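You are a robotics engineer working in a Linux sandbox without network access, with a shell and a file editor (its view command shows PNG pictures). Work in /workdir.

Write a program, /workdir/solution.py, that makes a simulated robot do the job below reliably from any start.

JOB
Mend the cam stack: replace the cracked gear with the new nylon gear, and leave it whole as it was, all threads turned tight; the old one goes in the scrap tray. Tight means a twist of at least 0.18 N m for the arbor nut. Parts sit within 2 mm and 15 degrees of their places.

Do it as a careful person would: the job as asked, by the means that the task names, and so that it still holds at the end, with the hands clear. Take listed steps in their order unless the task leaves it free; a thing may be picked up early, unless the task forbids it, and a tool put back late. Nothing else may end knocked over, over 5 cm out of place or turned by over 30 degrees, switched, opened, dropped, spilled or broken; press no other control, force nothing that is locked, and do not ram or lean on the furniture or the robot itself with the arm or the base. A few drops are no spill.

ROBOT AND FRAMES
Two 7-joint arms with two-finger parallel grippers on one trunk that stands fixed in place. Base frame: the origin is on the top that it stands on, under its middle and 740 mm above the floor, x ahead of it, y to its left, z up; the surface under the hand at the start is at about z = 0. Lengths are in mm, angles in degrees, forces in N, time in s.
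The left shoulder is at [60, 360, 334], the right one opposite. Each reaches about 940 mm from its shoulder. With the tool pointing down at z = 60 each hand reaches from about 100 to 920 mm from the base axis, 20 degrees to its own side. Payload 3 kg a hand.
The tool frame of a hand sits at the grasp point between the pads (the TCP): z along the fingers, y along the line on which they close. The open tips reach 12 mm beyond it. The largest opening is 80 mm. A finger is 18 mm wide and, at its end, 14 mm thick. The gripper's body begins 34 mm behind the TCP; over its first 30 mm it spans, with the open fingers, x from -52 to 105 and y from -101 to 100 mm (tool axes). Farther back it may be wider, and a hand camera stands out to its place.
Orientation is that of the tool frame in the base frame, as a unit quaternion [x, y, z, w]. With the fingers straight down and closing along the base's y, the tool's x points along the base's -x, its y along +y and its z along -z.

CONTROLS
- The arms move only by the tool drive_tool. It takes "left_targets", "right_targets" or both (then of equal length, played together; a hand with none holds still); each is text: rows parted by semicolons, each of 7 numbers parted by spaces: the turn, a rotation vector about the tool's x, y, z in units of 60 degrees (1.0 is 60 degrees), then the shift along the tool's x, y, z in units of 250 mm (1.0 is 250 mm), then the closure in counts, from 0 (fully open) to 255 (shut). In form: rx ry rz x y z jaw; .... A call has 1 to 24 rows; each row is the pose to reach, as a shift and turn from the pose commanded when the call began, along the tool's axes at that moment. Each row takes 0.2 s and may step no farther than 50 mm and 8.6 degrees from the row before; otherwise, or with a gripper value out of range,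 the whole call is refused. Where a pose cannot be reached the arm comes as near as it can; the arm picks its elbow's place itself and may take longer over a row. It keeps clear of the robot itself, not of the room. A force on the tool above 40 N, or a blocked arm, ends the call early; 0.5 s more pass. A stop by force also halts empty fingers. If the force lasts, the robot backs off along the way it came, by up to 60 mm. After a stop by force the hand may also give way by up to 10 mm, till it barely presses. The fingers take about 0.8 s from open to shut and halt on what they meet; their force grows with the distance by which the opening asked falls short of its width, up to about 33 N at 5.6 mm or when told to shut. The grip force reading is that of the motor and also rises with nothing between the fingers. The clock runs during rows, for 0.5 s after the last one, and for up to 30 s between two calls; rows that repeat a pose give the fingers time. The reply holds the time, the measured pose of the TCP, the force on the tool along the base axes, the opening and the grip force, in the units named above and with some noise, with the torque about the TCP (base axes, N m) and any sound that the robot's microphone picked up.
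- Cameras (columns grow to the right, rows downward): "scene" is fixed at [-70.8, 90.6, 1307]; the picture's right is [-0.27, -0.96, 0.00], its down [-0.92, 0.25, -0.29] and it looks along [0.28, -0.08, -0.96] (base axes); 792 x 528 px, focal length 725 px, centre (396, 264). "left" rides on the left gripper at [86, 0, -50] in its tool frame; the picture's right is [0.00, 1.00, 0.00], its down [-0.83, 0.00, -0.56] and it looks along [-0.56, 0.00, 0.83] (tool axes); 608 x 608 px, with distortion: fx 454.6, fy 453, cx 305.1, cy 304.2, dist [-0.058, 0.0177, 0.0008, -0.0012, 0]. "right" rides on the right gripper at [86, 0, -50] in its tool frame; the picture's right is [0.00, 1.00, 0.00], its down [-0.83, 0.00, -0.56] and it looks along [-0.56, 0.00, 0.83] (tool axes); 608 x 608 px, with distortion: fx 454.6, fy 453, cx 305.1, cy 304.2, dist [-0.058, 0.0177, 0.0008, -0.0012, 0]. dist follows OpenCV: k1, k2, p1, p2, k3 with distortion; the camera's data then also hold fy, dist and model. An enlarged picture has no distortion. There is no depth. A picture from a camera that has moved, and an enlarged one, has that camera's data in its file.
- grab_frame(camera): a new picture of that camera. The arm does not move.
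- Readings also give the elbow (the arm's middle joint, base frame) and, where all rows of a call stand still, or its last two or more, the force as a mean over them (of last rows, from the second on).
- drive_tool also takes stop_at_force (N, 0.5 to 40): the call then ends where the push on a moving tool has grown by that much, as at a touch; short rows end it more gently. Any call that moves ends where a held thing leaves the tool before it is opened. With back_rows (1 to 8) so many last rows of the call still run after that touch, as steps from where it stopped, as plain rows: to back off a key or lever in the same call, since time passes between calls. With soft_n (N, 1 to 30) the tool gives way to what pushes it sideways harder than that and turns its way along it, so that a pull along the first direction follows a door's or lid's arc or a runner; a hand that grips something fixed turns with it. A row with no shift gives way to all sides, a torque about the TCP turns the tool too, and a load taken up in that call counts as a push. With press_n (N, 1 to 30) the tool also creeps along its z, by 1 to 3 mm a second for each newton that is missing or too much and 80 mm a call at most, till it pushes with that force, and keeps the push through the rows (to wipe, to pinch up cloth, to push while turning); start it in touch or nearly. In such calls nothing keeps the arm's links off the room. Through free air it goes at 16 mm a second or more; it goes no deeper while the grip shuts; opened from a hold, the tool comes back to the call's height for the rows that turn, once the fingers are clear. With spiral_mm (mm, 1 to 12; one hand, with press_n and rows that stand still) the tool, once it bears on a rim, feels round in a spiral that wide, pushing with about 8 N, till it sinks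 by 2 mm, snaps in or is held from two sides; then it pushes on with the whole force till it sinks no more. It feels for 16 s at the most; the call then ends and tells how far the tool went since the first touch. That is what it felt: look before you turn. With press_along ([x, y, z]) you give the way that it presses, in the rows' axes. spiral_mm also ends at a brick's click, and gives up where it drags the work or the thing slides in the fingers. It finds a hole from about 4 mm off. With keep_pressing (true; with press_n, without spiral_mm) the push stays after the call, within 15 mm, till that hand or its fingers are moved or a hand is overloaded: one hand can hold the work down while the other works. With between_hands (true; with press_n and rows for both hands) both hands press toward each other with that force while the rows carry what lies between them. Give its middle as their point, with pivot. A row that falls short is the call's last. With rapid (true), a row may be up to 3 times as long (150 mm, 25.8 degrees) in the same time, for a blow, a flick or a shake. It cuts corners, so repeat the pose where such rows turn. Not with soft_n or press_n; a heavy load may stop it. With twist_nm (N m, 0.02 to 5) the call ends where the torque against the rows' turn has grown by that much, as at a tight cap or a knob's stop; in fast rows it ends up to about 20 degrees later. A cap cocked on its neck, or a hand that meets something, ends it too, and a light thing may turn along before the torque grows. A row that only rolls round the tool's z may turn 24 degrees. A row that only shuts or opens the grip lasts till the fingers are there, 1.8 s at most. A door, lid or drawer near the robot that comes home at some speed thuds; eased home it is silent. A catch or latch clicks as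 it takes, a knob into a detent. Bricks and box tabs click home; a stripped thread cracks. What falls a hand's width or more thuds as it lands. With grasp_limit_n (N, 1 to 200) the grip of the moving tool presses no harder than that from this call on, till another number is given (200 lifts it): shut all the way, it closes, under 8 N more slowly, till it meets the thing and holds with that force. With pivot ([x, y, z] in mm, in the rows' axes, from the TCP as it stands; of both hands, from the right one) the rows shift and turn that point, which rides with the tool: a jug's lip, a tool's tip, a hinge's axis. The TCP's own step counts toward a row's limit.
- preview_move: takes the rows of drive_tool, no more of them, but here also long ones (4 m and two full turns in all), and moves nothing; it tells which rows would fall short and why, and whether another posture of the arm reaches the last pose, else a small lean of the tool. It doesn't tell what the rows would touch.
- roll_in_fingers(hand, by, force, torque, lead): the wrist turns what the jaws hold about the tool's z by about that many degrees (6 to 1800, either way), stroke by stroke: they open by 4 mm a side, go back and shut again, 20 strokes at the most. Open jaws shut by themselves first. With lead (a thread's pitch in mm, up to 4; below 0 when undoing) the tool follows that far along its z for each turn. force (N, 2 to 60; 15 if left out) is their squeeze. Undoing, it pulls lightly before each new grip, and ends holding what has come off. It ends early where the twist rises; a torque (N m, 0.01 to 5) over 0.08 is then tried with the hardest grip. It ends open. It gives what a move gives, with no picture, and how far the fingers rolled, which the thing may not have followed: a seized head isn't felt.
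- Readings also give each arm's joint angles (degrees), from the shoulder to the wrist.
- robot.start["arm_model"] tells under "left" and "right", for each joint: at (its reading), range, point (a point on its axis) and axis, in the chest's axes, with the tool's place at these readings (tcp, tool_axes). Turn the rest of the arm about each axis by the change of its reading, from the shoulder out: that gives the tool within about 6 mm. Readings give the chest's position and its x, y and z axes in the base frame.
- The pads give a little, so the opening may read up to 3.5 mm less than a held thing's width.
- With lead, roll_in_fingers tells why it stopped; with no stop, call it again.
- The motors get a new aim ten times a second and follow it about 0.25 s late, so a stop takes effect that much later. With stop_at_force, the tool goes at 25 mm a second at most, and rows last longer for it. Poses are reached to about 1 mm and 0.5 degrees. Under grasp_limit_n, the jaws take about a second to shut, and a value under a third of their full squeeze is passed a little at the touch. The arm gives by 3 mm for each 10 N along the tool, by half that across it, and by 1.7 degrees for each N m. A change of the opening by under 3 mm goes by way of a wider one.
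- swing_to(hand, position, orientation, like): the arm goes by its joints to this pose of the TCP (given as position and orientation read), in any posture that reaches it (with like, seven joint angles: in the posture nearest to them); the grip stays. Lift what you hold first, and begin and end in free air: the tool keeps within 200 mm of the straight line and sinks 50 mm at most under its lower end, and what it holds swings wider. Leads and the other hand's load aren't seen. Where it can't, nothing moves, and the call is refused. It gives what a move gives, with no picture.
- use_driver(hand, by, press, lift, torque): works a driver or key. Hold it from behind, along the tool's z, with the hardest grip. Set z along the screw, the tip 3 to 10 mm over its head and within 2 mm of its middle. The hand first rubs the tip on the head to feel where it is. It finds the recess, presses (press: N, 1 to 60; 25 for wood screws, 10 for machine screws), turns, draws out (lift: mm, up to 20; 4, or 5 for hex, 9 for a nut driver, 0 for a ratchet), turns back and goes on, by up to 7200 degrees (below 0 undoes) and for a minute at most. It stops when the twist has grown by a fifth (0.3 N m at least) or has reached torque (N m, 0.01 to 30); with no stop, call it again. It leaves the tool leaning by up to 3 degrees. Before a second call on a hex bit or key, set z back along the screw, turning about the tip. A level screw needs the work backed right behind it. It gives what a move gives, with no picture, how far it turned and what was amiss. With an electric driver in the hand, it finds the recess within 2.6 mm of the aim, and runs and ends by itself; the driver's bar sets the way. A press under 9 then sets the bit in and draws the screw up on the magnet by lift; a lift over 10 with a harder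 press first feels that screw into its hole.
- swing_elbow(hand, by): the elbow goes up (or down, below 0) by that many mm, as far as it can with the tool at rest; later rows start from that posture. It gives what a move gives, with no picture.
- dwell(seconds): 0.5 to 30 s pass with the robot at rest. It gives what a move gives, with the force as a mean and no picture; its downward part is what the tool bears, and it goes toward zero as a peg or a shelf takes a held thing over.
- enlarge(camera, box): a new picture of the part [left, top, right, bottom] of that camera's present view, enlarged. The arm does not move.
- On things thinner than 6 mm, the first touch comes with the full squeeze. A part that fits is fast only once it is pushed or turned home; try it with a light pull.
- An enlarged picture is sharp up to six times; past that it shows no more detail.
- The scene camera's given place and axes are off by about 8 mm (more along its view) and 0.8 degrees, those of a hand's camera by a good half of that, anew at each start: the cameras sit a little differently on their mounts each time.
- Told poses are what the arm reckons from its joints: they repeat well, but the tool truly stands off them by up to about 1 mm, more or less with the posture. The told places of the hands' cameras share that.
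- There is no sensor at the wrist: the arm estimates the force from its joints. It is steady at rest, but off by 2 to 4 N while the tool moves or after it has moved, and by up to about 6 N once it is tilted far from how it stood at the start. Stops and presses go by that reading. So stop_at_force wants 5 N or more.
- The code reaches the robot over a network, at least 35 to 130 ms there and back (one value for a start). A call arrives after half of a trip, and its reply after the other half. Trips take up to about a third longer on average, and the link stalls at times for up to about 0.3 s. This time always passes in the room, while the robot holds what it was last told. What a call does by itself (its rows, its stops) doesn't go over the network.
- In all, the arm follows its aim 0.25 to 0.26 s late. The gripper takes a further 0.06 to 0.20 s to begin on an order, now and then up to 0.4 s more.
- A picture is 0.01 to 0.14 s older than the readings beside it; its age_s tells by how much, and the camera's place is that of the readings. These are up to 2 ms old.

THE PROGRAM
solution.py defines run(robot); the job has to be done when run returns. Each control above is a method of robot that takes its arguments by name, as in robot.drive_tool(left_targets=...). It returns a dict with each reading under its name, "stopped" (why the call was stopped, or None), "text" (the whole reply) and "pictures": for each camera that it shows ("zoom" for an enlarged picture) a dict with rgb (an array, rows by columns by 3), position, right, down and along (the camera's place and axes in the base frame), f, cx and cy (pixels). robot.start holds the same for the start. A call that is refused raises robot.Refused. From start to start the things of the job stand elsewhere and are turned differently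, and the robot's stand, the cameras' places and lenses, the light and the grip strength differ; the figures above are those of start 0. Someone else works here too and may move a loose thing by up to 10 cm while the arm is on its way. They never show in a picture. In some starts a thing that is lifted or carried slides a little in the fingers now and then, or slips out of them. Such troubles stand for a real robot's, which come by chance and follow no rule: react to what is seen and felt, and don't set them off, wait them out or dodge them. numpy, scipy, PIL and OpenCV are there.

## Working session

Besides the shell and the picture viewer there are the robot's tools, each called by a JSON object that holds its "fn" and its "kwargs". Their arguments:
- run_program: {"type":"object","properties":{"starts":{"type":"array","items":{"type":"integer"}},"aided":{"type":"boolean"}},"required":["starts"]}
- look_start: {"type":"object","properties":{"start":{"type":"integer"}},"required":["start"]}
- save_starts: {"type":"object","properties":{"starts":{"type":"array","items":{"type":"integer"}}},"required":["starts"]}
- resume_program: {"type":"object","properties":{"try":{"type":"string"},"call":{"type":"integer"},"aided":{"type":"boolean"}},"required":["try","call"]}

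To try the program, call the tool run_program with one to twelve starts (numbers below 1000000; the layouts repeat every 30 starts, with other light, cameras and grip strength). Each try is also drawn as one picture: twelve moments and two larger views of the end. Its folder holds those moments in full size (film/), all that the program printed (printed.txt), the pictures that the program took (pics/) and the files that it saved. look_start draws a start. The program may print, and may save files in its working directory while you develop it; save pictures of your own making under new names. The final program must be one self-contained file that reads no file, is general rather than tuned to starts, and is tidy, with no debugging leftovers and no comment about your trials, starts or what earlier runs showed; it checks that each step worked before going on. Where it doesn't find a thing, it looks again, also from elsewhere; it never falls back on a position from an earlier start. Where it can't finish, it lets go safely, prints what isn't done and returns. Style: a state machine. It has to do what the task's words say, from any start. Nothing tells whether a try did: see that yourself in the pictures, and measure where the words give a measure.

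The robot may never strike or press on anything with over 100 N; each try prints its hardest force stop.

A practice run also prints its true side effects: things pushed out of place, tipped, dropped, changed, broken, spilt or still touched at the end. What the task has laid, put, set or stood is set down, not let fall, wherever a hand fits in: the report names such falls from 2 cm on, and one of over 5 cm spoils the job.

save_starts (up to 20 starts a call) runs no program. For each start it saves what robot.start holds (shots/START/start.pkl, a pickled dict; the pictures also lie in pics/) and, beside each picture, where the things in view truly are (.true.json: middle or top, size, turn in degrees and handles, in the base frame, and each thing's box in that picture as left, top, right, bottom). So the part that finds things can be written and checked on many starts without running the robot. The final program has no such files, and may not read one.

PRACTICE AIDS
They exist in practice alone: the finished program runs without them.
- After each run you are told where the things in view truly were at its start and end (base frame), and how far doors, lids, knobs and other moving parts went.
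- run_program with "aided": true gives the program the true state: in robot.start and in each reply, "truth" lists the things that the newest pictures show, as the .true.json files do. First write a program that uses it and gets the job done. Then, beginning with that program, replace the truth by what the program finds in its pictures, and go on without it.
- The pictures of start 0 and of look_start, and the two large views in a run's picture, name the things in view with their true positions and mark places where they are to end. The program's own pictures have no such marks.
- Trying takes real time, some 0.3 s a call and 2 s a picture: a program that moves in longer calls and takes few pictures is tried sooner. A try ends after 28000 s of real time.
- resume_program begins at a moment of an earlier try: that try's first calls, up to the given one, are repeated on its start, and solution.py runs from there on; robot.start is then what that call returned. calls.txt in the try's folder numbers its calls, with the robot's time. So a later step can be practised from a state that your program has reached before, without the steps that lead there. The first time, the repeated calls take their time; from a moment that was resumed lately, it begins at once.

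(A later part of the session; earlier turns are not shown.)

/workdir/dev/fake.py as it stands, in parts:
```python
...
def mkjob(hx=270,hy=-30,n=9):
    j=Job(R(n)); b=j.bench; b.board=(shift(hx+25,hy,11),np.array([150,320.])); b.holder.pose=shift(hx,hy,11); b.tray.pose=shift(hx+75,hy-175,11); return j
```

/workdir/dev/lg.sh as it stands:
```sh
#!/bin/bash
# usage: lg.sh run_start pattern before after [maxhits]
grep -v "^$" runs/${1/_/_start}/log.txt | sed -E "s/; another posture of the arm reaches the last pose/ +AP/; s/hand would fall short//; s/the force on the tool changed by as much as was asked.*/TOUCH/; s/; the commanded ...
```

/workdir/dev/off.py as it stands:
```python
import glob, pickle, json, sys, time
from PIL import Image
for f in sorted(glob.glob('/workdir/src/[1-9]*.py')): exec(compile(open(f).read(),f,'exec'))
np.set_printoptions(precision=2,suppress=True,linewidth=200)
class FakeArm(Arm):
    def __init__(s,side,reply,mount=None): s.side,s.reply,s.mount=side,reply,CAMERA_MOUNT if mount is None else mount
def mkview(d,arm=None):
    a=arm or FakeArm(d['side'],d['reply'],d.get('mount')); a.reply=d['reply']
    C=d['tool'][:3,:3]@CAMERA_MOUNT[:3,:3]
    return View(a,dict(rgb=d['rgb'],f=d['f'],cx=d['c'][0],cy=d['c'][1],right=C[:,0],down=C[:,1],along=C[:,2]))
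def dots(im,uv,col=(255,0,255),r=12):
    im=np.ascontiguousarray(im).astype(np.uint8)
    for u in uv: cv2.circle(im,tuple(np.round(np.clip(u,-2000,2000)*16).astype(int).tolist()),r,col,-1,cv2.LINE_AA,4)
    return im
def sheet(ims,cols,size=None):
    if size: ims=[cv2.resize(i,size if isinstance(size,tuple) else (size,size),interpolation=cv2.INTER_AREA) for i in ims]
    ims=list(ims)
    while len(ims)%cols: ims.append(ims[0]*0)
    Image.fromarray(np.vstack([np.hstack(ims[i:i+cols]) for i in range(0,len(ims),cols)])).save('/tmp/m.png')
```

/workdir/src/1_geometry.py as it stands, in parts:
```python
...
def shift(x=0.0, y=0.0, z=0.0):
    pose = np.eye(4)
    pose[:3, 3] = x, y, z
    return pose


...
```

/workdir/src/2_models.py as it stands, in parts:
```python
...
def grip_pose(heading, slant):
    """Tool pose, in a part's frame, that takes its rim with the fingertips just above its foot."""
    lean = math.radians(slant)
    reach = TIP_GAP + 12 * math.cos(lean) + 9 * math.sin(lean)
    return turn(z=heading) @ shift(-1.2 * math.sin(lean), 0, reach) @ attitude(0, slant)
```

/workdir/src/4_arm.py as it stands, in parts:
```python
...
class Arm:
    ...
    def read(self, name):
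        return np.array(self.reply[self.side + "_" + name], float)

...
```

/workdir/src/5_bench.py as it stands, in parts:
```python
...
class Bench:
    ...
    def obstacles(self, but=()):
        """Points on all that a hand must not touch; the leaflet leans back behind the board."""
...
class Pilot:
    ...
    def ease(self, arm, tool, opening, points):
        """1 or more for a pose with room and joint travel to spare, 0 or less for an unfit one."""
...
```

```bash
cd /workdir && dev/lg.sh 016_11 '== fetch None t 420' 0 110 | cut -c1-200
```

```text
== fetch None t 420.7
 drive r t426.3  [439.9 -169.3 369.9] h-89.8 s0.3 F [0.6 -0.4 -0.4] w 59.1 q [47 -24 -18 137 -8 66 -57]  
 swing r t427.6  [439.9 -170.1 369.6] h-89.7 s0.3 F [2.3 0.0 0.6] w 59.1 q [26 -23 0 137 0 66 -64]  
 drive r t430.7  [398.7 -399.0 501.2] h-110.4 s0.4 F [0.0 1.7 0.1] w 59.1 q [12 -40 -13 129 -8 90 -67]  
 swing l t431.6 {'by': 200} [399.9 399.3 499.7] h110.0 s0.2 F [0.0 0.6 0.4] w 79.9 q [12 -40 -12 130 -8 90 -68]  
 drive l t434.6  [439.4 170.2 368.9] h89.9 s0.1 F [-0.1 0.6 0.7] w 79.9 q [26 -23 1 137 0 66 -64]  
 swing l t435.4  [440.2 169.7 370.0] h89.9 s0.1 F [0.0 0.6 0.9] w 79.9 q [26 -23 1 137 0 66 -64]  
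 drive l t439.4  [237.8 -118.9 79.9] h0.3 s0.1 F [-0.3 -0.7 0.8] w 67.0 q [52 21 16 135 -14 26 -100]  
 v31 fit_part nylon gear 0.84 (236.7 -121.1 11.0 y135.4 t0.5) 0.3s
 drive l t440.9  [236.0 -121.1 47.2] h0.9 s0.2 F [0.4 0.2 1.7] w 67.0 q [55 26 13 133 -15 22 -98]  
 drive l t442.6 S8 [236.9 -121.1 28.0] h0.9 s0.2 F [-0.8 0.2 1.1] w 67.0 q [56 29 12 132 -17 20 -97]  
 drive l t443.6 S8 [236.9 -121.4 25.2] h0.9 s0.2 F [-0.8 0.9 1.0] w 67.0 q [56 30 11 132 -17 20 -97]  
 drive l t445.2  [237.0 -121.3 25.1] h0.6 s0.1 F [-0.9 -0.1 0.4] w 51.2 q [56 30 11 132 -17 20 -97]  
 drive l t446.8  [236.7 -120.9 59.9] h0.6 s0.0 F [0.9 0.2 0.1] w 51.2 q [54 24 14 134 -15 23 -99]  
 v32 fit_part nylon gear 0.61 (236.0 -120.9 45.9 y135.6 t0.6) 0.6s
 grip True [-0.58 -0.54 13.96] h-135.0 s0.5 roll -0.3
== park nylon gear t 446.8
 swing l t449.1 {'by': 200} [236.7 -120.9 59.8] h0.6 s0.0 F [0.6 0.3 0.4] w 51.2 q [54 24 14 134 -15 23 -99]  
 drive l t454.1  [413.6 -44.6 76.9] h153.5 s0.3 F [-1.1 0.7 0.5] w 51.2 q [66 25 -16 129 15 27 11]  
 drive l t456.1  [444.4 -30.6 80.3] h-179.2 s0.5 F [-0.7 -0.7 0.3] w 51.2 q [68 26 -21 127 20 29 32]  
 drive l t457.6  [444.2 -31.1 46.1] h-179.3 s0.6 F [-0.3 -0.4 0.1] w 51.2 q [66 31 -18 126 22 26 30]  
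 drive l t459.4 S7 [444.7 -31.4 29.2] h-179.3 s0.6 F [0.5 -0.9 0.8] w 51.2 q [65 34 -17 125 24 24 30]  
 drive l t460.9 S7 [444.7 -31.6 25.0] h-179.3 s0.4 F [-0.9 -0.3 2.8] w 51.2 q [64 34 -17 125 24 24 30]  
 drive l t462.3  [444.6 -31.7 24.1] h-179.3 s0.4 F [-0.4 0.1 1.5] w 59.1 q [64 34 -16 125 24 24 29]  
 drive l t463.8  [444.2 -31.5 79.0] h-179.2 s0.6 F [1.3 -0.2 -0.4] w 59.1 q [68 26 -20 127 19 29 33]  
 v33 fit_part nylon gear 0.84 (445.1 -31.8 10.8 y-44.2 t0.3) 0.3s
== fetch None t 463.8
 swing l t465.5 {'by': 200} [444.3 -31.7 79.1] h-179.3 s0.6 F [-0.6 -0.3 0.8] w 59.1 q [50 25 -4 128 4 27 44]  
 drive l t469.5  [440.2 170.5 369.4] h89.9 s0.2 F [0.4 -1.4 0.4] w 59.1 q [38 -23 -10 137 -4 66 -60]  
 swing l t470.6  [440.3 170.5 370.3] h89.9 s0.2 F [-0.7 -0.2 0.3] w 59.1 q [26 -23 0 137 0 66 -64]  
 drive l t473.7  [398.3 399.1 499.2] h110.0 s0.2 F [-0.4 -0.9 -0.5] w 59.1 q [12 -40 -13 130 -8 89 -68]  
 swing r t474.5 {'by': 200} [398.9 -398.9 501.2] h-110.4 s0.4 F [-0.8 0.9 1.7] w 59.1 q [12 -40 -13 129 -8 90 -67]  ['right hand out of reach approached as far as the arm can: row 1']
 drive r t477.6  [440.1 -170.3 370.2] h-90.2 s0.2 F [2.0 -0.2 1.6] w 59.1 q [26 -23 0 137 0 66 -63]  
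 swing r t478.3  [440.1 -170.4 370.1] h-90.2 s0.2 F [1.9 -0.1 1.7] w 59.1 q [26 -23 0 137 0 66 -63]  
 drive r t482.4  [444.0 -30.8 79.1] h-179.2 s0.2 F [0.5 -1.4 0.2] w 67.0 q [32 20 8 136 -6 24 44]  
 v34 fit_part nylon gear 0.83 (446.3 -31.4 11.0 y-44.6 t0.1) 0.4s
 drive r t483.9  [445.9 -30.6 46.8] h-179.2 s0.2 F [-0.1 -1.5 2.0] w 67.0 q [33 25 7 134 -8 21 45]  
 drive r t485.6 S8 [446.7 -31.2 27.9] h-179.7 s0.2 F [0.5 0.4 1.1] w 67.0 q [33 28 6 134 -8 18 46]  
 drive r t486.6 S8 [446.6 -31.5 25.3] h-179.7 s0.2 F [1.1 1.6 1.3] w 67.0 q [33 29 6 134 -8 18 46]  
 drive r t488.2  [446.6 -31.5 25.3] h-179.7 s0.2 F [0.8 1.8 1.3] w 51.2 q [33 29 6 134 -8 18 46]  
 drive r t489.8  [446.3 -31.1 59.5] h-179.7 s0.2 F [1.9 -0.1 0.9] w 51.2 q [32 23 7 135 -7 22 45]  
 v35 fit_part nylon gear 0.71 (445.8 -31.0 45.4 y-44.7 t0.2) 0.7s
 grip True [ 0.44  0.31 14.08] h-135.0 s0.3 roll 0.2
== park nylon gear t 489.8
 drive r t493.6  [427.4 4.7 80.3] h-179.7 s0.2 F [2.4 0.4 -0.7] w 51.2 q [36 21 8 134 -7 26 49]  
 drive r t495.2  [427.5 4.9 46.3] h-179.7 s0.2 F [2.3 -0.8 1.1] w 51.2 q [37 26 7 132 -8 22 50]  
 drive r t496.9 S7 [428.4 4.7 29.0] h-179.7 s0.2 F [1.5 1.3 1.3] w 51.2 q [37 29 6 132 -9 20 50]  
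 drive r t498.5 S7 [428.0 4.6 24.9] h-179.7 s0.2 F [1.3 0.1 2.9] w 51.2 q [37 30 6 132 -9 19 50]  
 drive r t499.8  [427.9 4.5 24.1] h-179.7 s0.2 F [2.7 0.3 1.5] w 59.1 q [37 30 6 131 -9 19 51]  
 drive r t501.4  [427.7 4.7 79.3] h-179.7 s0.2 F [0.0 -0.1 0.9] w 59.1 q [36 22 8 133 -7 25 49]  
 v36 fit_part nylon gear 0.85 (427.6 4.5 11.1 y-44.6 t0.1) 0.3s
== fetch None t 501.4
 drive r t503.4  [427.8 4.8 80.0] h-179.7 s0.2 F [-0.5 0.3 0.7] w 67.0 q [36 21 8 133 -7 26 49]  
 v37 fit_part nylon gear 0.86 (427.6 4.5 10.9 y-44.6 t0.1) 0.4s
 drive r t504.9  [427.5 4.5 46.7] h-179.7 s0.2 F [-0.1 2.0 2.1] w 67.0 q [37 26 7 132 -8 22 50]  
 drive r t506.7 S8 [428.1 3.9 27.4] h-179.7 s0.2 F [-0.7 1.6 1.8] w 67.0 q [37 29 6 132 -9 19 50]  
 drive r t507.6 S8 [428.1 4.1 25.0] h-179.7 s0.2 F [-0.7 0.5 1.6] w 67.0 q [37 30 6 132 -9 19 50]  
 drive r t509.5  [428.2 4.1 25.0] h-179.7 s0.2 F [-0.7 0.6 1.5] w 51.2 q [37 30 6 132 -9 19 50]  
 drive r t511.1  [427.6 4.4 59.6] h-179.7 s0.2 F [-0.2 1.1 0.0] w 51.2 q [36 24 7 133 -7 23 50]  
 v38 fit_part nylon gear 0.71 (426.9 4.5 45.6 y-44.7 t0.2) 0.7s
 grip True [ 0.61  0.5  13.99] h-134.9 s0.2 roll 0.2
== park nylon gear t 511.1
 drive r t515.2  [445.3 -85.5 80.4] h-179.7 s0.2 F [1.5 1.6 -0.9] w 51.2 q [28 16 7 142 -5 22 39]  
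 drive r t516.8  [446.0 -85.6 46.2] h-179.7 s0.2 F [0.9 -2.2 -0.8] w 51.2 q [28 22 6 141 -7 17 40]  
 drive r t518.5 S7 [445.8 -85.0 28.7] h-179.7 s0.2 F [1.0 -1.7 0.3] w 51.2 q [29 25 5 140 -8 15 40]  
 drive r t520.1 S7 [446.1 -85.0 25.1] h-179.7 s0.2 F [0.9 -0.6 2.5] w 51.2 q [29 26 5 140 -8 14 41]  
 drive r t521.6  [446.1 -85.0 23.8] h-179.7 s0.2 F [1.4 -0.6 0.7] w 59.1 q [29 26 5 140 -8 14 41]  
 drive r t523.2  [445.8 -85.1 79.2] h-179.7 s0.1 F [2.0 1.3 0.5] w 59.1 q [28 17 7 142 -5 21 39]  
 v39 fit_part nylon gear 0.85 (445.4 -85.0 11.1 y-44.7 t0.1) 0.4s
== fetch None t 523.2
 drive r t525.4  [445.8 -85.1 79.8] h-179.7 s0.2 F [2.0 1.2 0.5] w 67.0 q [28 16 7 142 -5 22 39]  
 v40 fit_part nylon gear 0.86 (445.4 -85.0 10.9 y-44.7 t0.1) 0.4s
 drive r t526.8  [445.6 -85.5 46.7] h-179.7 s0.2 F [0.1 1.4 0.0] w 67.0 q [28 22 6 141 -7 17 40]  
 drive r t528.5 S8 [445.3 -85.0 27.5] h-179.7 s0.2 F [-0.3 0.3 -2.0] w 67.0 q [29 25 5 140 -8 15 41]  
 drive r t529.5 S8 [445.7 -85.0 24.8] h-179.7 s0.2 F [-0.3 -0.2 -1.7] w 67.0 q [29 26 5 140 -8 14 41]  
 drive r t531.3  [445.7 -85.0 24.8] h-179.7 s0.2 F [-0.4 -0.1 -1.3] w 51.2 q [29 26 5 140 -8 14 41]  
 drive r t532.9  [445.3 -85.3 59.4] h-179.7 s0.2 F [0.3 -0.5 -2.2] w 51.2 q [28 20 6 142 -6 19 40]  
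 v41 fit_part nylon gear 0.72 (444.9 -85.2 45.6 y-44.7 t0.2) 0.5s
 grip True [ 0.34  0.22 13.83] h-135.0 s0.2 roll 0.2
== park nylon gear t 532.9
 drive r t539.1  [391.2 329.1 79.4] h-179.5 s0.1 F [1.4 0.9 1.0] w 51.2 q [58 58 9 66 -9 56 68]  
 drive r t539.9  [391.3 329.1 79.6] h-179.5 s0.2 F [1.6 0.9 0.9] w 51.2 q [58 58 9 66 -9 56 68]  
 drive r t541.4  [391.1 329.0 45.4] h-179.5 s0.1 F [1.3 0.8 1.9] w 51.2 q [59 62 9 64 -9 54 68]  
 drive r t543.2 S7 [391.4 329.2 28.3] h-179.5 s0.2 F [1.0 0.7 0.6] w 51.2 q [59 64 8 63 -10 53 68]  
 drive r t544.7 S7 [391.6 329.2 24.7] h-179.5 s0.1 F [1.0 0.3 3.2] w 51.2 q [59 65 8 63 -10 53 68]  
 drive r t545.9  [391.4 329.2 23.8] h-179.5 s0.1 F [0.7 0.5 0.9] w 59.1 q [59 65 8 63 -10 53 68]  
 drive r t547.5  [391.5 329.1 78.6] h-179.5 s0.2 F [0.8 -1.0 0.0] w 59.1 q [58 58 9 66 -9 56 68]  
 v42 fit_part nylon gear 0.84 (391.5 329.3 10.9 y-44.7 t0.1) 0.4s
== fetch None t 547.5
 swing r t548.8 {'by': 200} [391.6 329.1 78.7] h-179.5 s0.1 F [0.6 -1.3 0.0] w 59.1 q [58 58 9 66 -9 56 68]  ['right hand out of reach approached as far as the arm can: row 1']
 drive r t550.5  [391.6 328.9 79.4] h-179.5 s0.1 F [0.9 -1.3 -0.2] w 67.0 q [58 58 9 66 -9 56 68]  
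 v43 fit_part nylon gear 0.83 (391.5 329.1 10.8 y-44.7 t0.2) 0.4s
 drive r t551.9  [391.3 328.8 46.7] h-179.5 s0.2 F [0.4 -0.1 0.7] w 67.0 q [59 62 8 64 -9 54 68]  
 drive r t553.6 S8 [391.5 329.5 27.0] h-179.5 s0.2 F [-0.1 0.0 0.1] w 67.0 q [59 64 8 63 -9 53 68]  
 drive r t554.5 S8 [391.7 329.2 24.1] h-179.5 s0.2 F [-0.3 0.7 -0.2] w 67.0 q [59 65 8 63 -9 53 68]  
 drive r t555.9  [391.7 329.2 23.9] h-179.5 s0.2 F [0.0 0.5 -0.2] w 51.2 q [59 65 8 63 -9 53 68]  
 drive r t557.5  [391.9 329.4 59.7] h-179.5 s0.1 F [0.5 -0.3 -2.0] w 51.2 q [59 60 8 65 -9 55 68]  
 v44 fit_part nylon gear 0.59 (391.4 329.5 46.6 y-44.6 t0.1) 0.5s
 grip True [ 0.43  0.3  13.11] h-135.0 s0.2 roll 0.1
== park nylon gear t 557.5
 swing r t559.7 {'by': 200} [391.9 329.4 59.5] h-179.5 s0.1 F [0.5 0.0 -1.7] w 51.2 q [59 60 8 65 -9 55 68]  ['right hand out of reach approached as far as the arm can: row 1']
 drive r t563.5  [282.4 185.6 79.3] h-89.8 s0.4 F [0.5 0.1 0.8] w 50.8 q [40 33 27 117 -26 35 -5]  
 drive r t565.1  [282.4 185.4 44.8] h-89.8 s0.4 F [-0.2 -0.4 -0.6] w 50.8 q [41 38 26 116 -30 33 -2]  
 drive r t566.8 S7 [283.0 185.3 28.0] h-89.2 s0.3 F [1.5 0.9 0.8] w 50.8 q [42 40 25 115 -31 31 -3]  
 drive r t568.4 S7 [283.2 185.3 24.7] h-89.4 s0.2 F [1.1 0.1 3.0] w 50.8 q [42 41 24 115 -31 31 -2]  
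 drive r t569.5  [283.3 185.0 23.2] h-89.4 s0.2 F [1.2 0.4 0.7] w 59.7 q [42 41 24 115 -31 31 -2]  
 drive r t571.1  [283.3 185.9 78.5] h-89.4 s0.2 F [1.1 0.4 0.5] w 59.7 q [39 34 29 117 -27 36 -5]  
 v45 fit_part nylon gear 0.85 (283.4 184.9 11.1 y51.3 t0.1) 0.3s
== fetch None t 571.1
 swing r t572.5 {'by': 200} [283.4 185.9 78.3] h-89.4 s0.2 F [0.6 0.3 0.5] w 59.7 q [46 32 21 118 -20 34 -10]  ['right hand out of reach approached as far as the arm can: row 1']
 drive r t574.2  [283.4 184.2 79.1] h-89.4 s0.2 F [0.5 0.8 1.1] w 66.7 q [46 32 21 118 -20 34 -10]  
```

```bash
cd /workdir && cat dev/fake.py; for s in 1 11 3 9 13; do echo "## $s"; grep -m1 "^mount" runs/016_start$s/log.txt; grep -m1 "fit_level scrap tray 0.[6-9]" runs/016_start$s/log.txt; awk '/^== /{st=$2} st=="park" && /fit_part/{print "   ",$3,$4,$6,$7,$9}' runs/016_start$s/log.txt | tr '\n' ' '; echo; done; ls shots | tr '\n' ' '
```

```text
exec(open('/workdir/dev/off.py').read())
class R:
    class Refused(Exception): pass
    def __init__(s,n=9): s.start=pickle.load(open(f'/workdir/shots/{n}/start.pkl','rb'))
def mkjob(hx=270,hy=-30,n=9):
    j=Job(R(n)); b=j.bench; b.board=(shift(hx+25,hy,11),np.array([150,320.])); b.holder.pose=shift(hx,hy,11); b.tray.pose=shift(hx+75,hy-175,11); return j
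## 1
mount [ 1.68 -1.47  8.07 -0.44 -0.32 -0.14] (320.0 69.2 11.2 y-0.1 t0.0) (346.3 72.0 11.0 y0.3 t0.0) [150.62 319.76]
  v1 fit_level scrap tray 0.94 (397.3 -104.3 11.3 y179.8 t0.0) 0.2s
    arbor nut (465.2 131.2 y-164.8     black cam (447.0 184.6 y-49.9     green cam (446.7 275.1 y-0.2     blue cam (339.5 238.5 y-180.0     red cam (445.7 346.9 y11.4     nylon gear (448.2 40.3 y-144.3     nylon gear (285.2 184.2 y-54.4     nylon gear (269.0 -104.2 y-50.0 
## 11
mount [-0.2   2.34 -2.13 -0.38 -0.13 -0.2 ] (320.4 69.8 11.2 y-0.1 t0.0) (345.0 72.0 11.0 y0.0 t0.0) [152. 319.]
  v1 fit_level scrap tray 0.93 (353.8 -108.4 10.8 y18.5 t0.0) 0.2s
    arbor nut (463.4 59.1 y-165.4     black cam (445.7 185.4 y-50.0     green cam (444.6 275.2 y-0.1     blue cam (409.1 -192.9 y89.9     red cam (337.1 239.3 y179.8     nylon gear (445.1 -31.8 y-44.2     nylon gear (427.6 4.5 y-44.6     nylon gear (445.4 -85.0 y-44.7     nylon gear (391.5 329.3 y-44.7     nylon gear (283.4 184.9 y51.3     nylon gear (247.5 166.8 y51.3     nylon gear (427.8 112.7 y51.4     nylon gear (355.4 311.2 y51.6     nylon gear (337.6 347.1 y51.6     nylon gear (265.4 221.3 y51.7     nylon gear (247.3 -31.0 y51.8 
## 3
mount [ 0.01 -0.34 -6.62  0.37 -0.19 -0.33] (269.7 19.4 11.6 y-0.1 t0.0) (295.0 20.0 11.0 y0.0 t0.0) [150. 319.]
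  v1 fit_level scrap tray 0.94 (345.4 -155.9 10.9 y179.6 t0.0) 0.2s
    arbor nut (397.2 7.0 y-154.5     black cam (397.6 133.0 y-49.9     green cam (396.9 223.0 y0.1     blue cam (289.4 186.9 y-179.8     red cam (289.1 277.3 y179.9     nylon gear (235.4 -102.1 y-149.4     nylon gear (235.5 -155.5 y-149.4     nylon gear (199.3 -137.0 y-149.3     arbor nut (379.3 42.8 y45.0     arbor nut (360.6 -28.9 y-45.0     arbor nut (360.6 78.7 y44.9 
## 9
mount [-4.02 -6.    8.03 -0.38 -0.08 -0.08] (269.3 -31.5 11.4 y-0.1 t0.0) (294.0 -30.0 11.0 y0.0 t0.0) [149. 319.]
  v1 fit_level scrap tray 0.94 (298.2 -207.7 10.7 y144.7 t0.0) 0.2s
    arbor nut (360.2 83.1 y-50.0     black cam (397.0 155.0 y-25.1     green cam (325.0 155.1 y0.0     blue cam (252.5 101.3 y-0.1     red cam (235.2 245.1 y-179.9     nylon gear (397.9 225.7 y-94.0     nylon gear (379.4 -25.3 y-94.0     nylon gear (379.2 -79.3 y-93.9     nylon gear (361.1 245.0 y-93.9     nylon gear (324.6 227.3 y-3.8     nylon gear (253.2 173.5 y-3.7     nylon gear (199.4 155.2 y-3.7 
## 13
mount [ 4.02  1.55 -3.35 -0.45 -0.23  0.03] (319.8 68.9 11.4 y-0.1 t0.0) (345.0 71.0 11.0 y0.0 t0.0) [150. 320.]
  v1 fit_level scrap tray 0.92 (342.9 -120.3 10.8 y109.1 t0.0) 0.1s
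    arbor nut (447.0 38.3 y-164.5     black cam (446.9 183.2 y-49.8     green cam (447.0 272.9 y-0.1     blue cam (339.1 237.7 y-179.6     red cam (447.0 344.8 y0.2     nylon gear (446.5 -51.2 y-131.0     nylon gear (446.6 -104.7 y-130.7     nylon gear (447.0 -158.9 y-130.7     nylon gear (429.4 -194.9 y-130.7     nylon gear (375.1 309.1 y-130.7     nylon gear (410.9 -14.6 y-130.6     nylon gear (267.2 183.1 y-40.5     nylon gear (447.1 110.9 y-130.4     nylon gear (356.6 345.1 y-130.4     nylon gear (321.4 309.2 y-130.4     nylon gear (267.0 237.1 y-130.3     arbor nut (447.3 165.1 y-165.3 
0 1 10 11 12 13 14 2 3 4 5 6 7 8 9 
```

```bash
cd /workdir && dev/lg.sh 016_1 '== mount arbor nut' 6 60 | cut -c1-170
```

```text
 drive r t698.8 S8 [464.0 131.6 30.4] h-30.3 s40.0 F [1.0 -0.7 1.8] w 42.9 q [49 46 11 101 -65 55 -44]  
 drive r t699.8 S8 [463.9 131.7 27.9] h-30.3 s40.0 F [0.6 -0.1 1.6] w 42.9 q [49 46 11 100 -65 55 -44]  
 drive r t701.1  [463.9 131.7 27.8] h-30.3 s40.0 F [0.6 -0.3 1.2] w 26.9 q [49 46 11 100 -65 55 -44]  
 drive r t702.7  [464.0 131.4 62.5] h-30.3 s40.0 F [1.5 0.2 -0.1] w 26.9 q [48 42 12 103 -63 56 -46]  
 v66 fit_part arbor nut 0.92 (464.5 131.2 46.1 y-164.8 t0.1) 0.1s
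 grip True [-0.51 -0.03 16.43] h0.0 s40.0 roll -0.2
== mount arbor nut t 702.7
 swing r t703.8 {'by': 200} [464.0 131.4 62.4] h-30.3 s40.0 F [1.5 0.0 -0.3] w 26.9 q [48 42 12 103 -63 56 -46]  ['right hand out of reach approached as far as the arm ca
 drive r t706.0  [442.3 123.4 122.2] h-25.8 s40.0 F [0.3 -0.2 -1.2] w 0.0 q [47 31 14 111 -62 56 -50] stopped in row 8 (right hand): the held thing left the tool 
!! mount Setback the arbor nut slipped out of the fingers
== recover None t 706.0
 drive r t707.2  [443.0 123.4 122.2] h-25.8 s40.0 F [0.4 0.3 0.1] w 8.0 q [47 31 14 111 -62 56 -50]  
 drive r t709.0 S15 [444.1 122.9 151.5] h-25.9 s39.9 F [0.5 0.0 -0.5] w 8.0 q [46 28 15 112 -60 57 -53]  
== search None t 709.0
 swing r t709.9 {'by': 200} [443.9 123.2 151.4] h-25.8 s39.9 F [0.5 -0.3 -0.2] w 8.0 q [47 28 15 112 -60 57 -53]  ['right hand out of reach approached as far as the arm c
 drive r t713.0  [318.4 69.3 157.7] h-0.3 s40.1 F [0.8 0.8 1.8] w 79.7 q [47 9 18 140 -76 40 -50]  
 v67 fit_level arbor holder 0.87 (319.4 69.2 11.1 y-0.2 t0.0) 0.0s
 v67 on_arbor arbor nut 0.12 rise 0.05 (2.7 0.6 84.0 y-2.5 t0.0)
 drive r t716.3  [369.3 -169.4 340.3] h-20.0 s14.2 F [1.1 0.7 0.5] w 79.7 q [45 -39 -8 155 -21 58 -111]  
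 v69 fit_part arbor nut 0.26 (347.9 67.3 12.3 y-0.0 t0.0) 0.4s
 v70 fit_part arbor nut 0.21 (348.1 100.7 20.7 y0.0 t0.0) 0.4s
 v71 fit_part arbor nut 0.24 (358.0 -59.9 5.2 y-0.0 t0.0) 0.5s
 drive r t720.8  [340.1 19.9 340.4] h20.1 s19.9 F [1.1 0.1 1.2] w 79.7 q [60 -21 -4 144 -20 42 -130]  
 v73 fit_part arbor nut 0.25 (424.7 -126.0 51.6 y-0.0 t42.0) 0.4s
 v74 fit_part arbor nut 0.19 (366.7 -131.1 22.0 y0.0 t0.0) 0.3s
 v75 fit_part arbor nut 0.23 (432.2 -66.0 8.5 y0.0 t0.0) 0.3s
 drive r t725.1  [340.1 200.2 340.2] h55.1 s20.0 F [0.1 0.6 1.5] w 79.7 q [67 4 -4 118 -4 38 -168]  
 v77 fit_part arbor nut 0.26 (428.6 -60.4 20.0 y0.0 t0.0) 0.3s
 v78 fit_part arbor nut 0.28 (356.2 30.2 5.9 y-0.0 t0.0) 0.3s
 v79 fit_part arbor nut 0.30 (354.9 71.6 3.5 y-0.0 t0.0) 0.4s
 drive r t729.2  [249.9 230.0 330.7] h29.9 s30.1 F [0.5 0.5 2.6] w 79.7 q [76 4 0 120 -35 39 -110]  
 v81 fit_part arbor nut 0.30 (349.9 79.1 20.2 y-0.0 t0.0) 0.4s
 v82 fit_part arbor nut 0.29 (351.4 68.6 21.8 y0.0 t0.0) 0.4s
 v83 fit_part arbor nut 0.22 (518.7 80.1 -8.8 y-2.8 t42.5) 0.4s
 drive r t733.8  [240.3 0.0 329.4] h0.2 s34.1 F [0.0 0.9 1.1] w 79.7 q [74 -29 0 153 -41 54 -82]  
 v85 fit_part arbor nut 0.21 (351.8 112.5 20.0 y-0.0 t0.0) 0.3s
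 v86 fit_part arbor nut 0.18 (351.3 37.0 20.9 y-0.0 t0.0) 0.3s
 v87 fit_part arbor nut 0.25 (430.3 -67.5 14.2 y-3.5 t48.4) 0.4s
 drive r t739.1  [380.1 -60.0 330.7] h-70.0 s9.8 F [0.3 1.6 0.2] w 79.7 q [61 -16 -14 136 -14 66 -56]  
 v89 fit_part arbor nut 0.26 (353.9 118.6 10.7 y0.0 t0.0) 0.3s
 v90 fit_part arbor nut 0.27 (354.1 61.5 19.4 y0.0 t0.0) 0.4s
 v91 fit_part arbor nut 0.14 (220.1 -253.1 13.9 y0.0 t0.0) 0.4s
 drive r t743.7  [379.9 -329.7 359.6] h-39.9 s20.2 F [0.3 0.2 -1.0] w 79.7 q [47 -58 -27 160 -44 73 -98]  
 v93 fit_part arbor nut 0.21 (361.6 -71.2 23.9 y-0.0 t0.0) 0.4s
 v94 fit_part arbor nut 0.25 (522.6 -51.4 -11.9 y11.0 t48.4) 0.4s
 v95 fit_part arbor nut 0.19 (240.9 -539.6 -5.3 y0.0 t48.0) 0.4s
 swing r t746.8 {'by': 200} [379.8 -329.9 360.0] h-39.9 s20.2 F [0.6 -0.6 -0.3] w 79.7 q [28 -53 -13 161 -31 64 -109]  ['right hand out of reach approached as far as the 
 drive r t749.3  [370.1 -169.4 339.9] h-20.0 s14.0 F [0.2 0.0 0.2] w 79.7 q [45 -39 -8 155 -20 57 -112]  
 v97 fit_part arbor nut 0.28 (345.1 73.8 2.6 y-0.0 t0.0) 0.5s
 v98 fit_part arbor nut 0.24 (356.1 106.2 7.6 y0.0 t0.0) 0.4s
 v99 fit_part arbor nut 0.25 (363.3 -67.5 25.9 y0.0 t0.0) 0.4s
 drive r t753.9  [339.6 19.8 340.2] h19.9 s19.9 F [0.4 -0.5 0.8] w 79.7 q [60 -21 -4 144 -20 42 -130]  
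 v101 fit_part arbor nut 0.26 (424.5 -125.8 52.2 y0.0 t42.0) 0.3s
 v102 fit_part arbor nut 0.21 (363.8 -133.9 36.6 y0.0 t42.0) 0.3s
 v103 fit_part arbor nut 0.23 (431.1 -63.4 17.4 y-0.0 t0.0) 0.3s
 drive r t758.0  [340.4 199.8 340.2] h54.9 s19.8 F [0.3 -0.1 -0.1] w 79.7 q [67 4 -4 118 -4 38 -168]  
 v105 fit_part arbor nut 0.25 (428.9 -60.2 19.9 y0.0 t0.0) 0.4s
 v106 fit_part arbor nut 0.28 (354.5 71.5 4.0 y0.0 t0.0) 0.4s
 v107 fit_part arbor nut 0.28 (357.0 31.4 7.6 y-0.0 t0.0) 0.4s
 drive r t762.1  [250.3 230.0 329.9] h30.1 s30.1 F [2.3 1.6 1.3] w 79.7 q [76 4 0 120 -35 38 -110]  
 v109 fit_part arbor nut 0.30 (350.8 75.7 13.4 y0.0 t0.0) 0.4s
 v110 fit_part arbor nut 0.29 (351.5 68.2 20.8 y-0.0 t0.0) 0.4s
 v111 fit_part arbor nut 0.16 (345.4 51.3 52.2 y-8.3 t45.7) 0.4s
 drive r t766.9  [240.3 -0.2 330.2] h0.0 s33.8 F [0.8 1.2 0.1] w 79.7 q [74 -30 0 153 -41 54 -82]  
 v113 fit_part arbor nut 0.21 (351.7 112.1 22.9 y0.0 t0.0) 0.4s
 v114 fit_part arbor nut 0.20 (354.0 53.2 10.7 y-0.0 t0.0) 0.4s
 v115 fit_part arbor nut 0.23 (423.2 -64.2 32.0 y-0.0 t48.0) 0.5s
```

```bash
cd /workdir && python3 dev/show.py 3 500 016_1:72,76,80 && cat dev/off.py dev/show.py; grep -i -A14 "truly, at the end" runs/016_start1/*.txt | head -5; ls runs/016_start1
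```

```text
import glob, pickle, json, sys, time
from PIL import Image
for f in sorted(glob.glob('/workdir/src/[1-9]*.py')): exec(compile(open(f).read(),f,'exec'))
np.set_printoptions(precision=2,suppress=True,linewidth=200)
class FakeArm(Arm):
    def __init__(s,side,reply,mount=None): s.side,s.reply,s.mount=side,reply,CAMERA_MOUNT if mount is None else mount
def mkview(d,arm=None):
    a=arm or FakeArm(d['side'],d['reply'],d.get('mount')); a.reply=d['reply']
    C=d['tool'][:3,:3]@CAMERA_MOUNT[:3,:3]
    return View(a,dict(rgb=d['rgb'],f=d['f'],cx=d['c'][0],cy=d['c'][1],right=C[:,0],down=C[:,1],along=C[:,2]))
def dots(im,uv,col=(255,0,255),r=12):
    im=np.ascontiguousarray(im).astype(np.uint8)
    for u in uv: cv2.circle(im,tuple(np.round(np.clip(u,-2000,2000)*16).astype(int).tolist()),r,col,-1,cv2.LINE_AA,4)
    return im
def sheet(ims,cols,size=None):
    if size: ims=[cv2.resize(i,size if isinstance(size,tuple) else (size,size),interpolation=cv2.INTER_AREA) for i in ims]
    ims=list(ims)
    while len(ims)%cols: ims.append(ims[0]*0)
    Image.fromarray(np.vstack([np.hstack(ims[i:i+cols]) for i in range(0,len(ims),cols)])).save('/tmp/m.png')
# usage: show.py run view,view,... [size] [cols]
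exec(open('/workdir/dev/off.py').read())
THINGS={t.name:t for t in [make_holder(),make_tray(),make_nut(),make_gear('cracked gear','yellow'),make_gear('nylon gear','white')]+[make_cam(*c) for c in CAMS]}
_c={}
def views(run):
    if run not in _c: _c[run]=pickle.load(open(f'/workdir/runs/{run}/views.pkl','rb'))
    return _c[run]
def getview(run,n,fit=None):
    d=dict(views(run)[n]); d['rgb']=cv2.imdecode(d['png'],1); v=mkview(d); v.fits=d['fits']; v.truth=d['reply'].get('truth')
    if fit is not None and d['fits']: v.hidden=np.unpackbits(d['fits'][fit][5]).reshape(608,608)
    return v
def drawn(run,n):
    v=getview(run,n,-1); im=np.clip(v.tone*1.25-55,0,255).astype(np.uint8); y=40
    for name,th,a,k,r,h in v.fits:
        t=THINGS[th]; E=np.vstack(t.underside) if tilt(r[1])>90 else t.edges; v.hidden=np.unpackbits(h).reshape(608,608)
        if name=='fit_face' and r[0]<max(f[4][0] for f in v.fits if f[0]==name): continue
        u=v.project(carry(r[1],E[:,0])); im=dots(im,u[v.shows(u)]); cv2.putText(im,'%s %.2f'%(th,r[0]),(4,y),0,.7,(255,255,0),2); y+=22
    cv2.putText(im,f'{run} v{n}',(4,18),0,.7,(0,255,255),2); return im
if __name__=='__main__':
    items=[(a.split(':')[0].replace('_','_start'),int(n)) for a in sys.argv[3:] for n in a.split(':')[1].split(',')]
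    sheet([drawn(*i) for i in items],int(sys.argv[1]),int(sys.argv[2]))
calls.txt
film
film.png
log.txt
pics
printed.txt
solution.py
views.pkl
```

View /tmp/m.png

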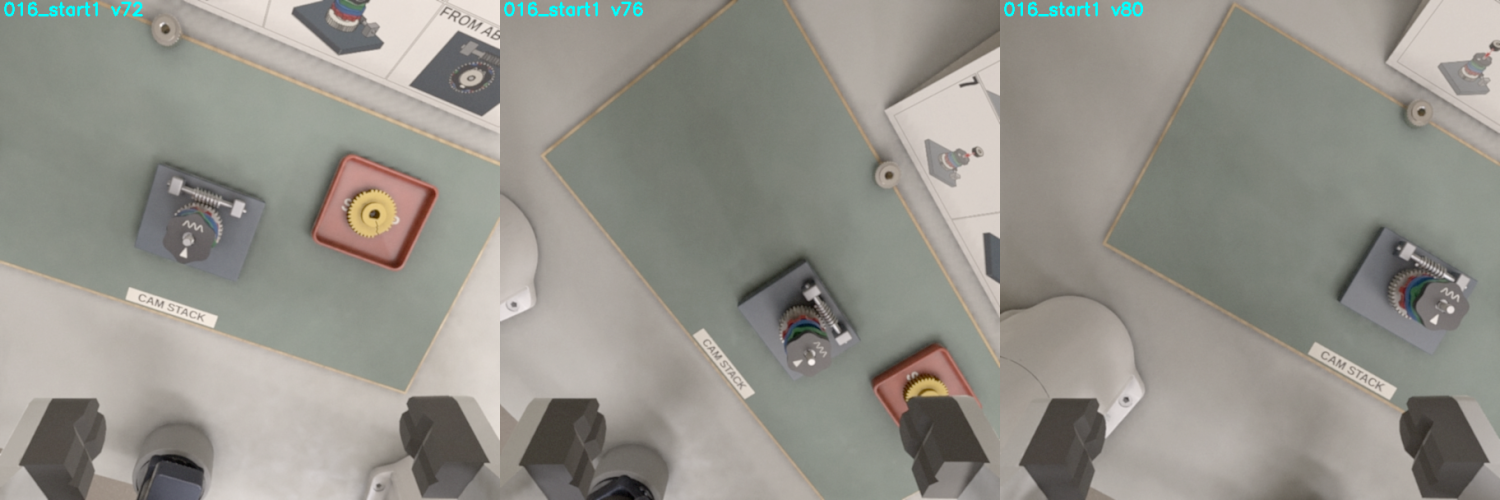

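```bash
cd /workdir && cat > /tmp/map.py <<'E'
exec(open('/workdir/dev/fake.py').read())
for hx,hy in [(320,70),(270,-30),(270,120)]:
    j=mkjob(hx,hy); b=j.bench; b.stack=[]; pts=b.obstacles(); arm=j.arms[0]
    print(hx,hy,'facings', list(range(-180,180,30)))
    t=time.time(); n=0
    for x in np.arange(hx+25+108,hx+25-110,-54):
        row=''
        for y in np.arange(hy+270,hy-271,-60):
            e=[j.pilot.ease(arm,shift(x,y,11)@grip_pose(f,SLANT),51.2+GAPE,pts) for f in range(-180,180,30)]; n+=12
            row+=''.join('#' if v>1.2 else '+' if v>0.5 else '.' if v>0 else '_' for v in e)+' '
        print('%4d'%x,row)
    print((time.time()-t)/n*1000,'ms')
E
python3 /tmp/map.py
```

```text
320 70 facings [-180, -150, -120, -90, -60, -30, 0, 30, 60, 90, 120, 150]
 453 ______++____ _____+#.____ _____##.____ ______._____ ____________ ____________ ____________ ____________ ____________ ________.___ 
 399 _______+_.+_ ______++_.+_ ____..+.__+_ __+#________ ____________ ____________ ____________ ______._____ ______._____ ________.#._ 
 345 _______.__## #______+_.## +#..__+_____ __.+________ ____________ ____________ ____________ ____________ _____.___.._ ________++._ 
 291 ._________.# #______.__+# +#+____+___. ____________ ____________ ____________ ____________ ____.+++____ ____.++_____ ____...__.+. 
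 237 +__________. ++________.+ ++_____._.++ ______..____ _____._.____ ____________ _________+__ ++..+__+_+.# ##.+++.__..+ ++++..____.+ 
1.696377197901408 ms
270 -30 facings [-180, -150, -120, -90, -60, -30, 0, 30, 60, 90, 120, 150]
 403 ____..#.____ _____+#.____ _____##.____ ______._____ ____________ ____________ ____________ ____________ ____________ ________.___ 
 349 ______.+_.+_ __++..#+_.+_ __+#+#+.__+_ __+#________ ____________ ____________ ____________ ______._____ ______._____ ________.+._ 
 295 ##.____+_.## ##+___++_.## +##..++_____ __.#________ ____________ ____________ ____________ ____________ _____.___.._ _________.._ 
 241 #+_____.__+# ##.___.+_.## +#+__..+___. ___+._______ ____________ ____________ ____________ ____..______ ____._______ ___________. 
 187 ._________.+ +._____.._+# ++._______++ ___.________ ____________ ____________ _______.____ ++...._____. ....________ ____________ 
1.3989559809366863 ms
270 120 facings [-180, -150, -120, -90, -60, -30, 0, 30, 60, 90, 120, 150]
 403 _______+____ ______.+____ ______+.____ ______._____ ____________ ____________ ____________ ____________ ____________ ________.___ 
 349 __________+_ _______+_.+_ ______..__+_ __+.________ ____________ ____________ ____________ ______._____ ______._____ ________.+._ 
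 295 ___________+ +_________.# ++__________ __._________ ____________ ____________ ____________ _______.____ _____._._.._ _________+._ 
 241 ___________. +__________. ++_________. ____________ ____________ ____________ ____________ ____._._____ ____.+.+____ ____.+.__... 
 187 ____________ ____________ .__________. _______.____ ______._____ ____________ ____________ ++._______.# ##.______..+ ++++__.___.. 
1.6055035591125488 ms
```

```bash
cd /workdir && dev/lg.sh 016_3 '== fetch None t 688' 0 16 | cut -c1-190;  dev/lg.sh 016_3 '== fetch None t 714' 0 6 | cut -c1-190; dev/lg.sh 016_3 '== park arbor nut t 222' 0 12 | cut -c1-190; dev/lg.sh 016_13 '== fetch None t 895' 0 10 | cut -c1-190
```

```text
== fetch None t 688.9
 drive r t693.3  [397.8 7.1 79.9] h44.9 s0.2 F [-0.5 1.3 0.7] w 42.9 q [17 22 27 136 -23 26 -162]  
 v65 fit_part arbor nut 0.98 (396.5 6.4 11.2 y-154.5 t0.0) 0.1s
 drive r t694.5  [396.2 6.9 43.8] h45.0 s0.2 F [-0.5 -0.9 -0.4] w 42.9 q [21 27 23 135 -28 22 -158]  
 drive r t696.1 S8 [396.2 6.5 27.9] h44.9 s0.2 F [-0.7 -0.4 0.5] w 42.9 q [22 30 21 134 -30 20 -156]  
 drive r t697.1 S8 [396.7 6.4 25.2] h45.0 s0.2 F [-0.7 -0.7 0.8] w 42.9 q [22 30 21 134 -30 20 -156]  
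 drive r t698.3  [396.4 6.7 25.2] h45.0 s0.2 F [0.1 0.5 0.4] w 27.4 q [23 30 20 134 -31 20 -155]  
 drive r t699.9  [396.8 6.6 59.6] h45.0 s0.3 F [-0.4 1.3 -1.0] w 27.4 q [19 25 25 136 -27 23 -158]  
 v66 fit_part arbor nut 0.88 (396.6 6.4 45.7 y-154.6 t0.1) 0.0s
 grip True [ 0.21 -0.   13.91] h0.0 s0.2 roll 0.0
== park arbor nut t 699.9
 swing r t704.4 {'by': 200} [396.8 6.9 59.7] h45.0 s0.3 F [-1.0 -0.1 -0.9] w 27.4 q [38 22 8 137 -10 21 -170]  ['right hand out of reach approached as far as the arm can: row 1']
 drive r t706.6  [379.3 42.9 79.5] h45.0 s0.3 F [-0.5 -0.3 -0.2] w 27.4 q [40 21 11 134 -10 25 -166]  
 drive r t708.2  [379.0 43.3 46.0] h45.0 s0.2 F [-0.7 -0.8 0.1] w 27.4 q [41 26 9 133 -12 21 -165]  
 drive r t710.0 S7 [379.2 42.8 29.3] h45.0 s0.2 F [-0.9 0.3 -1.5] w 27.4 q [43 29 7 132 -11 19 -165]  
 drive r t711.6 S7 [379.3 43.4 25.1] h45.0 s0.2 F [-1.3 -1.5 2.2] w 27.4 q [43 30 7 132 -12 19 -165]  
 drive r t712.8  [379.5 43.4 23.9] h45.0 s0.2 F [-0.7 -1.4 0.3] w 35.6 q [43 30 7 132 -12 19 -165]  
== fetch None t 714.4
 drive r t716.7  [379.2 42.7 78.9] h45.0 s0.2 F [-0.2 0.1 -0.1] w 43.6 q [40 21 11 134 -10 25 -166]  
 v68 fit_part arbor nut 0.99 (379.3 42.8 10.8 y45.0 t0.0) 0.1s
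 drive r t717.9  [379.1 43.0 43.7] h45.0 s0.2 F [-0.5 -0.8 -0.2] w 43.6 q [41 27 9 133 -12 21 -165]  
 drive r t719.5 S8 [379.0 43.0 27.5] h45.0 s0.2 F [-0.8 -0.1 0.2] w 43.6 q [43 29 7 132 -12 19 -165]  
 drive r t720.5 S8 [379.0 43.4 24.9] h45.0 s0.2 F [-2.1 -0.2 -0.2] w 43.6 q [43 30 7 132 -12 19 -165]  
 drive r t721.9  [379.5 43.3 24.9] h45.0 s0.3 F [-1.8 0.3 0.5] w 27.4 q [42 30 8 132 -11 19 -166]  
== park arbor nut t 222.0
 swing r t225.9 {'by': 200} [268.3 20.2 140.9] h115.5 s0.5 F [-1.1 -2.3 -0.1] w 26.7 q [-26 22 82 148 -39 36 -206]  ['right hand out of reach approached as far as the arm can: row 1']
 drive r t230.9  [341.6 12.6 142.4] h-38.1 s0.0 F [-2.0 -0.7 -0.9] w 26.7 q [-3 10 54 143 -16 31 -77]  
 drive r t235.7  [396.9 7.1 82.7] h-154.3 s0.4 F [-1.0 -1.2 0.2] w 26.7 q [19 21 26 137 -22 25 37]  
 drive r t237.3  [396.6 7.5 48.7] h-154.3 s0.4 F [-1.7 -0.5 0.4] w 26.7 q [22 26 22 136 -26 21 41]  
 drive r t239.1 S7 [396.2 7.1 31.7] h-154.3 s0.4 F [-1.3 -0.9 0.6] w 26.7 q [24 29 19 135 -28 20 42]  
 drive r t240.7 S7 [396.6 6.7 27.8] h-154.3 s0.4 F [-0.9 -0.5 2.7] w 26.7 q [24 29 19 135 -28 19 42]  
 drive r t242.0  [396.5 6.8 26.7] h-154.3 s0.4 F [-0.2 0.1 0.2] w 35.6 q [25 29 19 135 -29 19 43]  
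 drive r t243.6  [396.4 6.6 81.0] h-154.3 s0.1 F [-2.2 -0.1 0.6] w 35.6 q [19 21 26 137 -21 25 37]  
 v12 fit_part arbor nut 0.59 (397.2 7.0 11.0 y-154.5 t0.0) 0.2s
== lift_off None t 243.6
 swing r t245.3 {'by': 200} [396.3 6.9 81.0] h-154.3 s0.1 F [-1.0 -1.4 0.1] w 35.6 q [38 19 8 138 -6 24 26]  ['right hand out of reach approached as far as the arm can: row 1']
 drive r t250.3  [295.3 18.0 141.8] h-32.8 s14.6 F [-1.3 0.2 0.6] w 79.5 q [36 4 24 146 -30 34 -62]  
== fetch None t 895.4
 drive r t901.4  [426.7 43.9 154.0] h-139.1 s0.1 F [0.5 -1.1 -1.8] w 42.8 q [37 15 10 128 -5 37 10]  
 drive r t903.8  [447.6 38.5 79.2] h-165.3 s0.1 F [0.0 0.9 -1.5] w 42.8 q [40 26 5 126 -5 29 35]  
 v93 fit_part arbor nut 0.70 (446.8 38.2 10.7 y-164.5 t0.0) 0.3s
 drive r t905.1  [446.8 38.4 43.2] h-165.3 s0.1 F [1.1 0.9 -0.6] w 42.8 q [41 31 5 125 -6 25 35]  
 drive r t906.7 S8 [447.3 38.4 27.6] h-165.3 s0.1 F [2.1 1.0 0.9] w 42.8 q [41 33 4 124 -6 23 36]  
 drive r t907.6 S8 [447.3 38.2 24.6] h-165.3 s0.2 F [2.7 0.5 1.2] w 42.8 q [41 33 4 124 -6 23 36]  
 drive r t909.0  [447.3 38.1 24.6] h-165.3 s0.2 F [2.7 0.7 1.0] w 27.2 q [41 33 4 124 -6 23 36]  
 drive r t910.6  [446.7 38.3 59.2] h-165.3 s0.1 F [2.1 1.4 -0.8] w 27.2 q [40 28 5 125 -6 26 35]  
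 v94 fit_part arbor nut 0.73 (446.3 38.2 45.3 y-164.5 t0.1) 0.2s
 grip True [-0.42 -0.01 13.91] h-0.0 s0.1 roll -0.1
```

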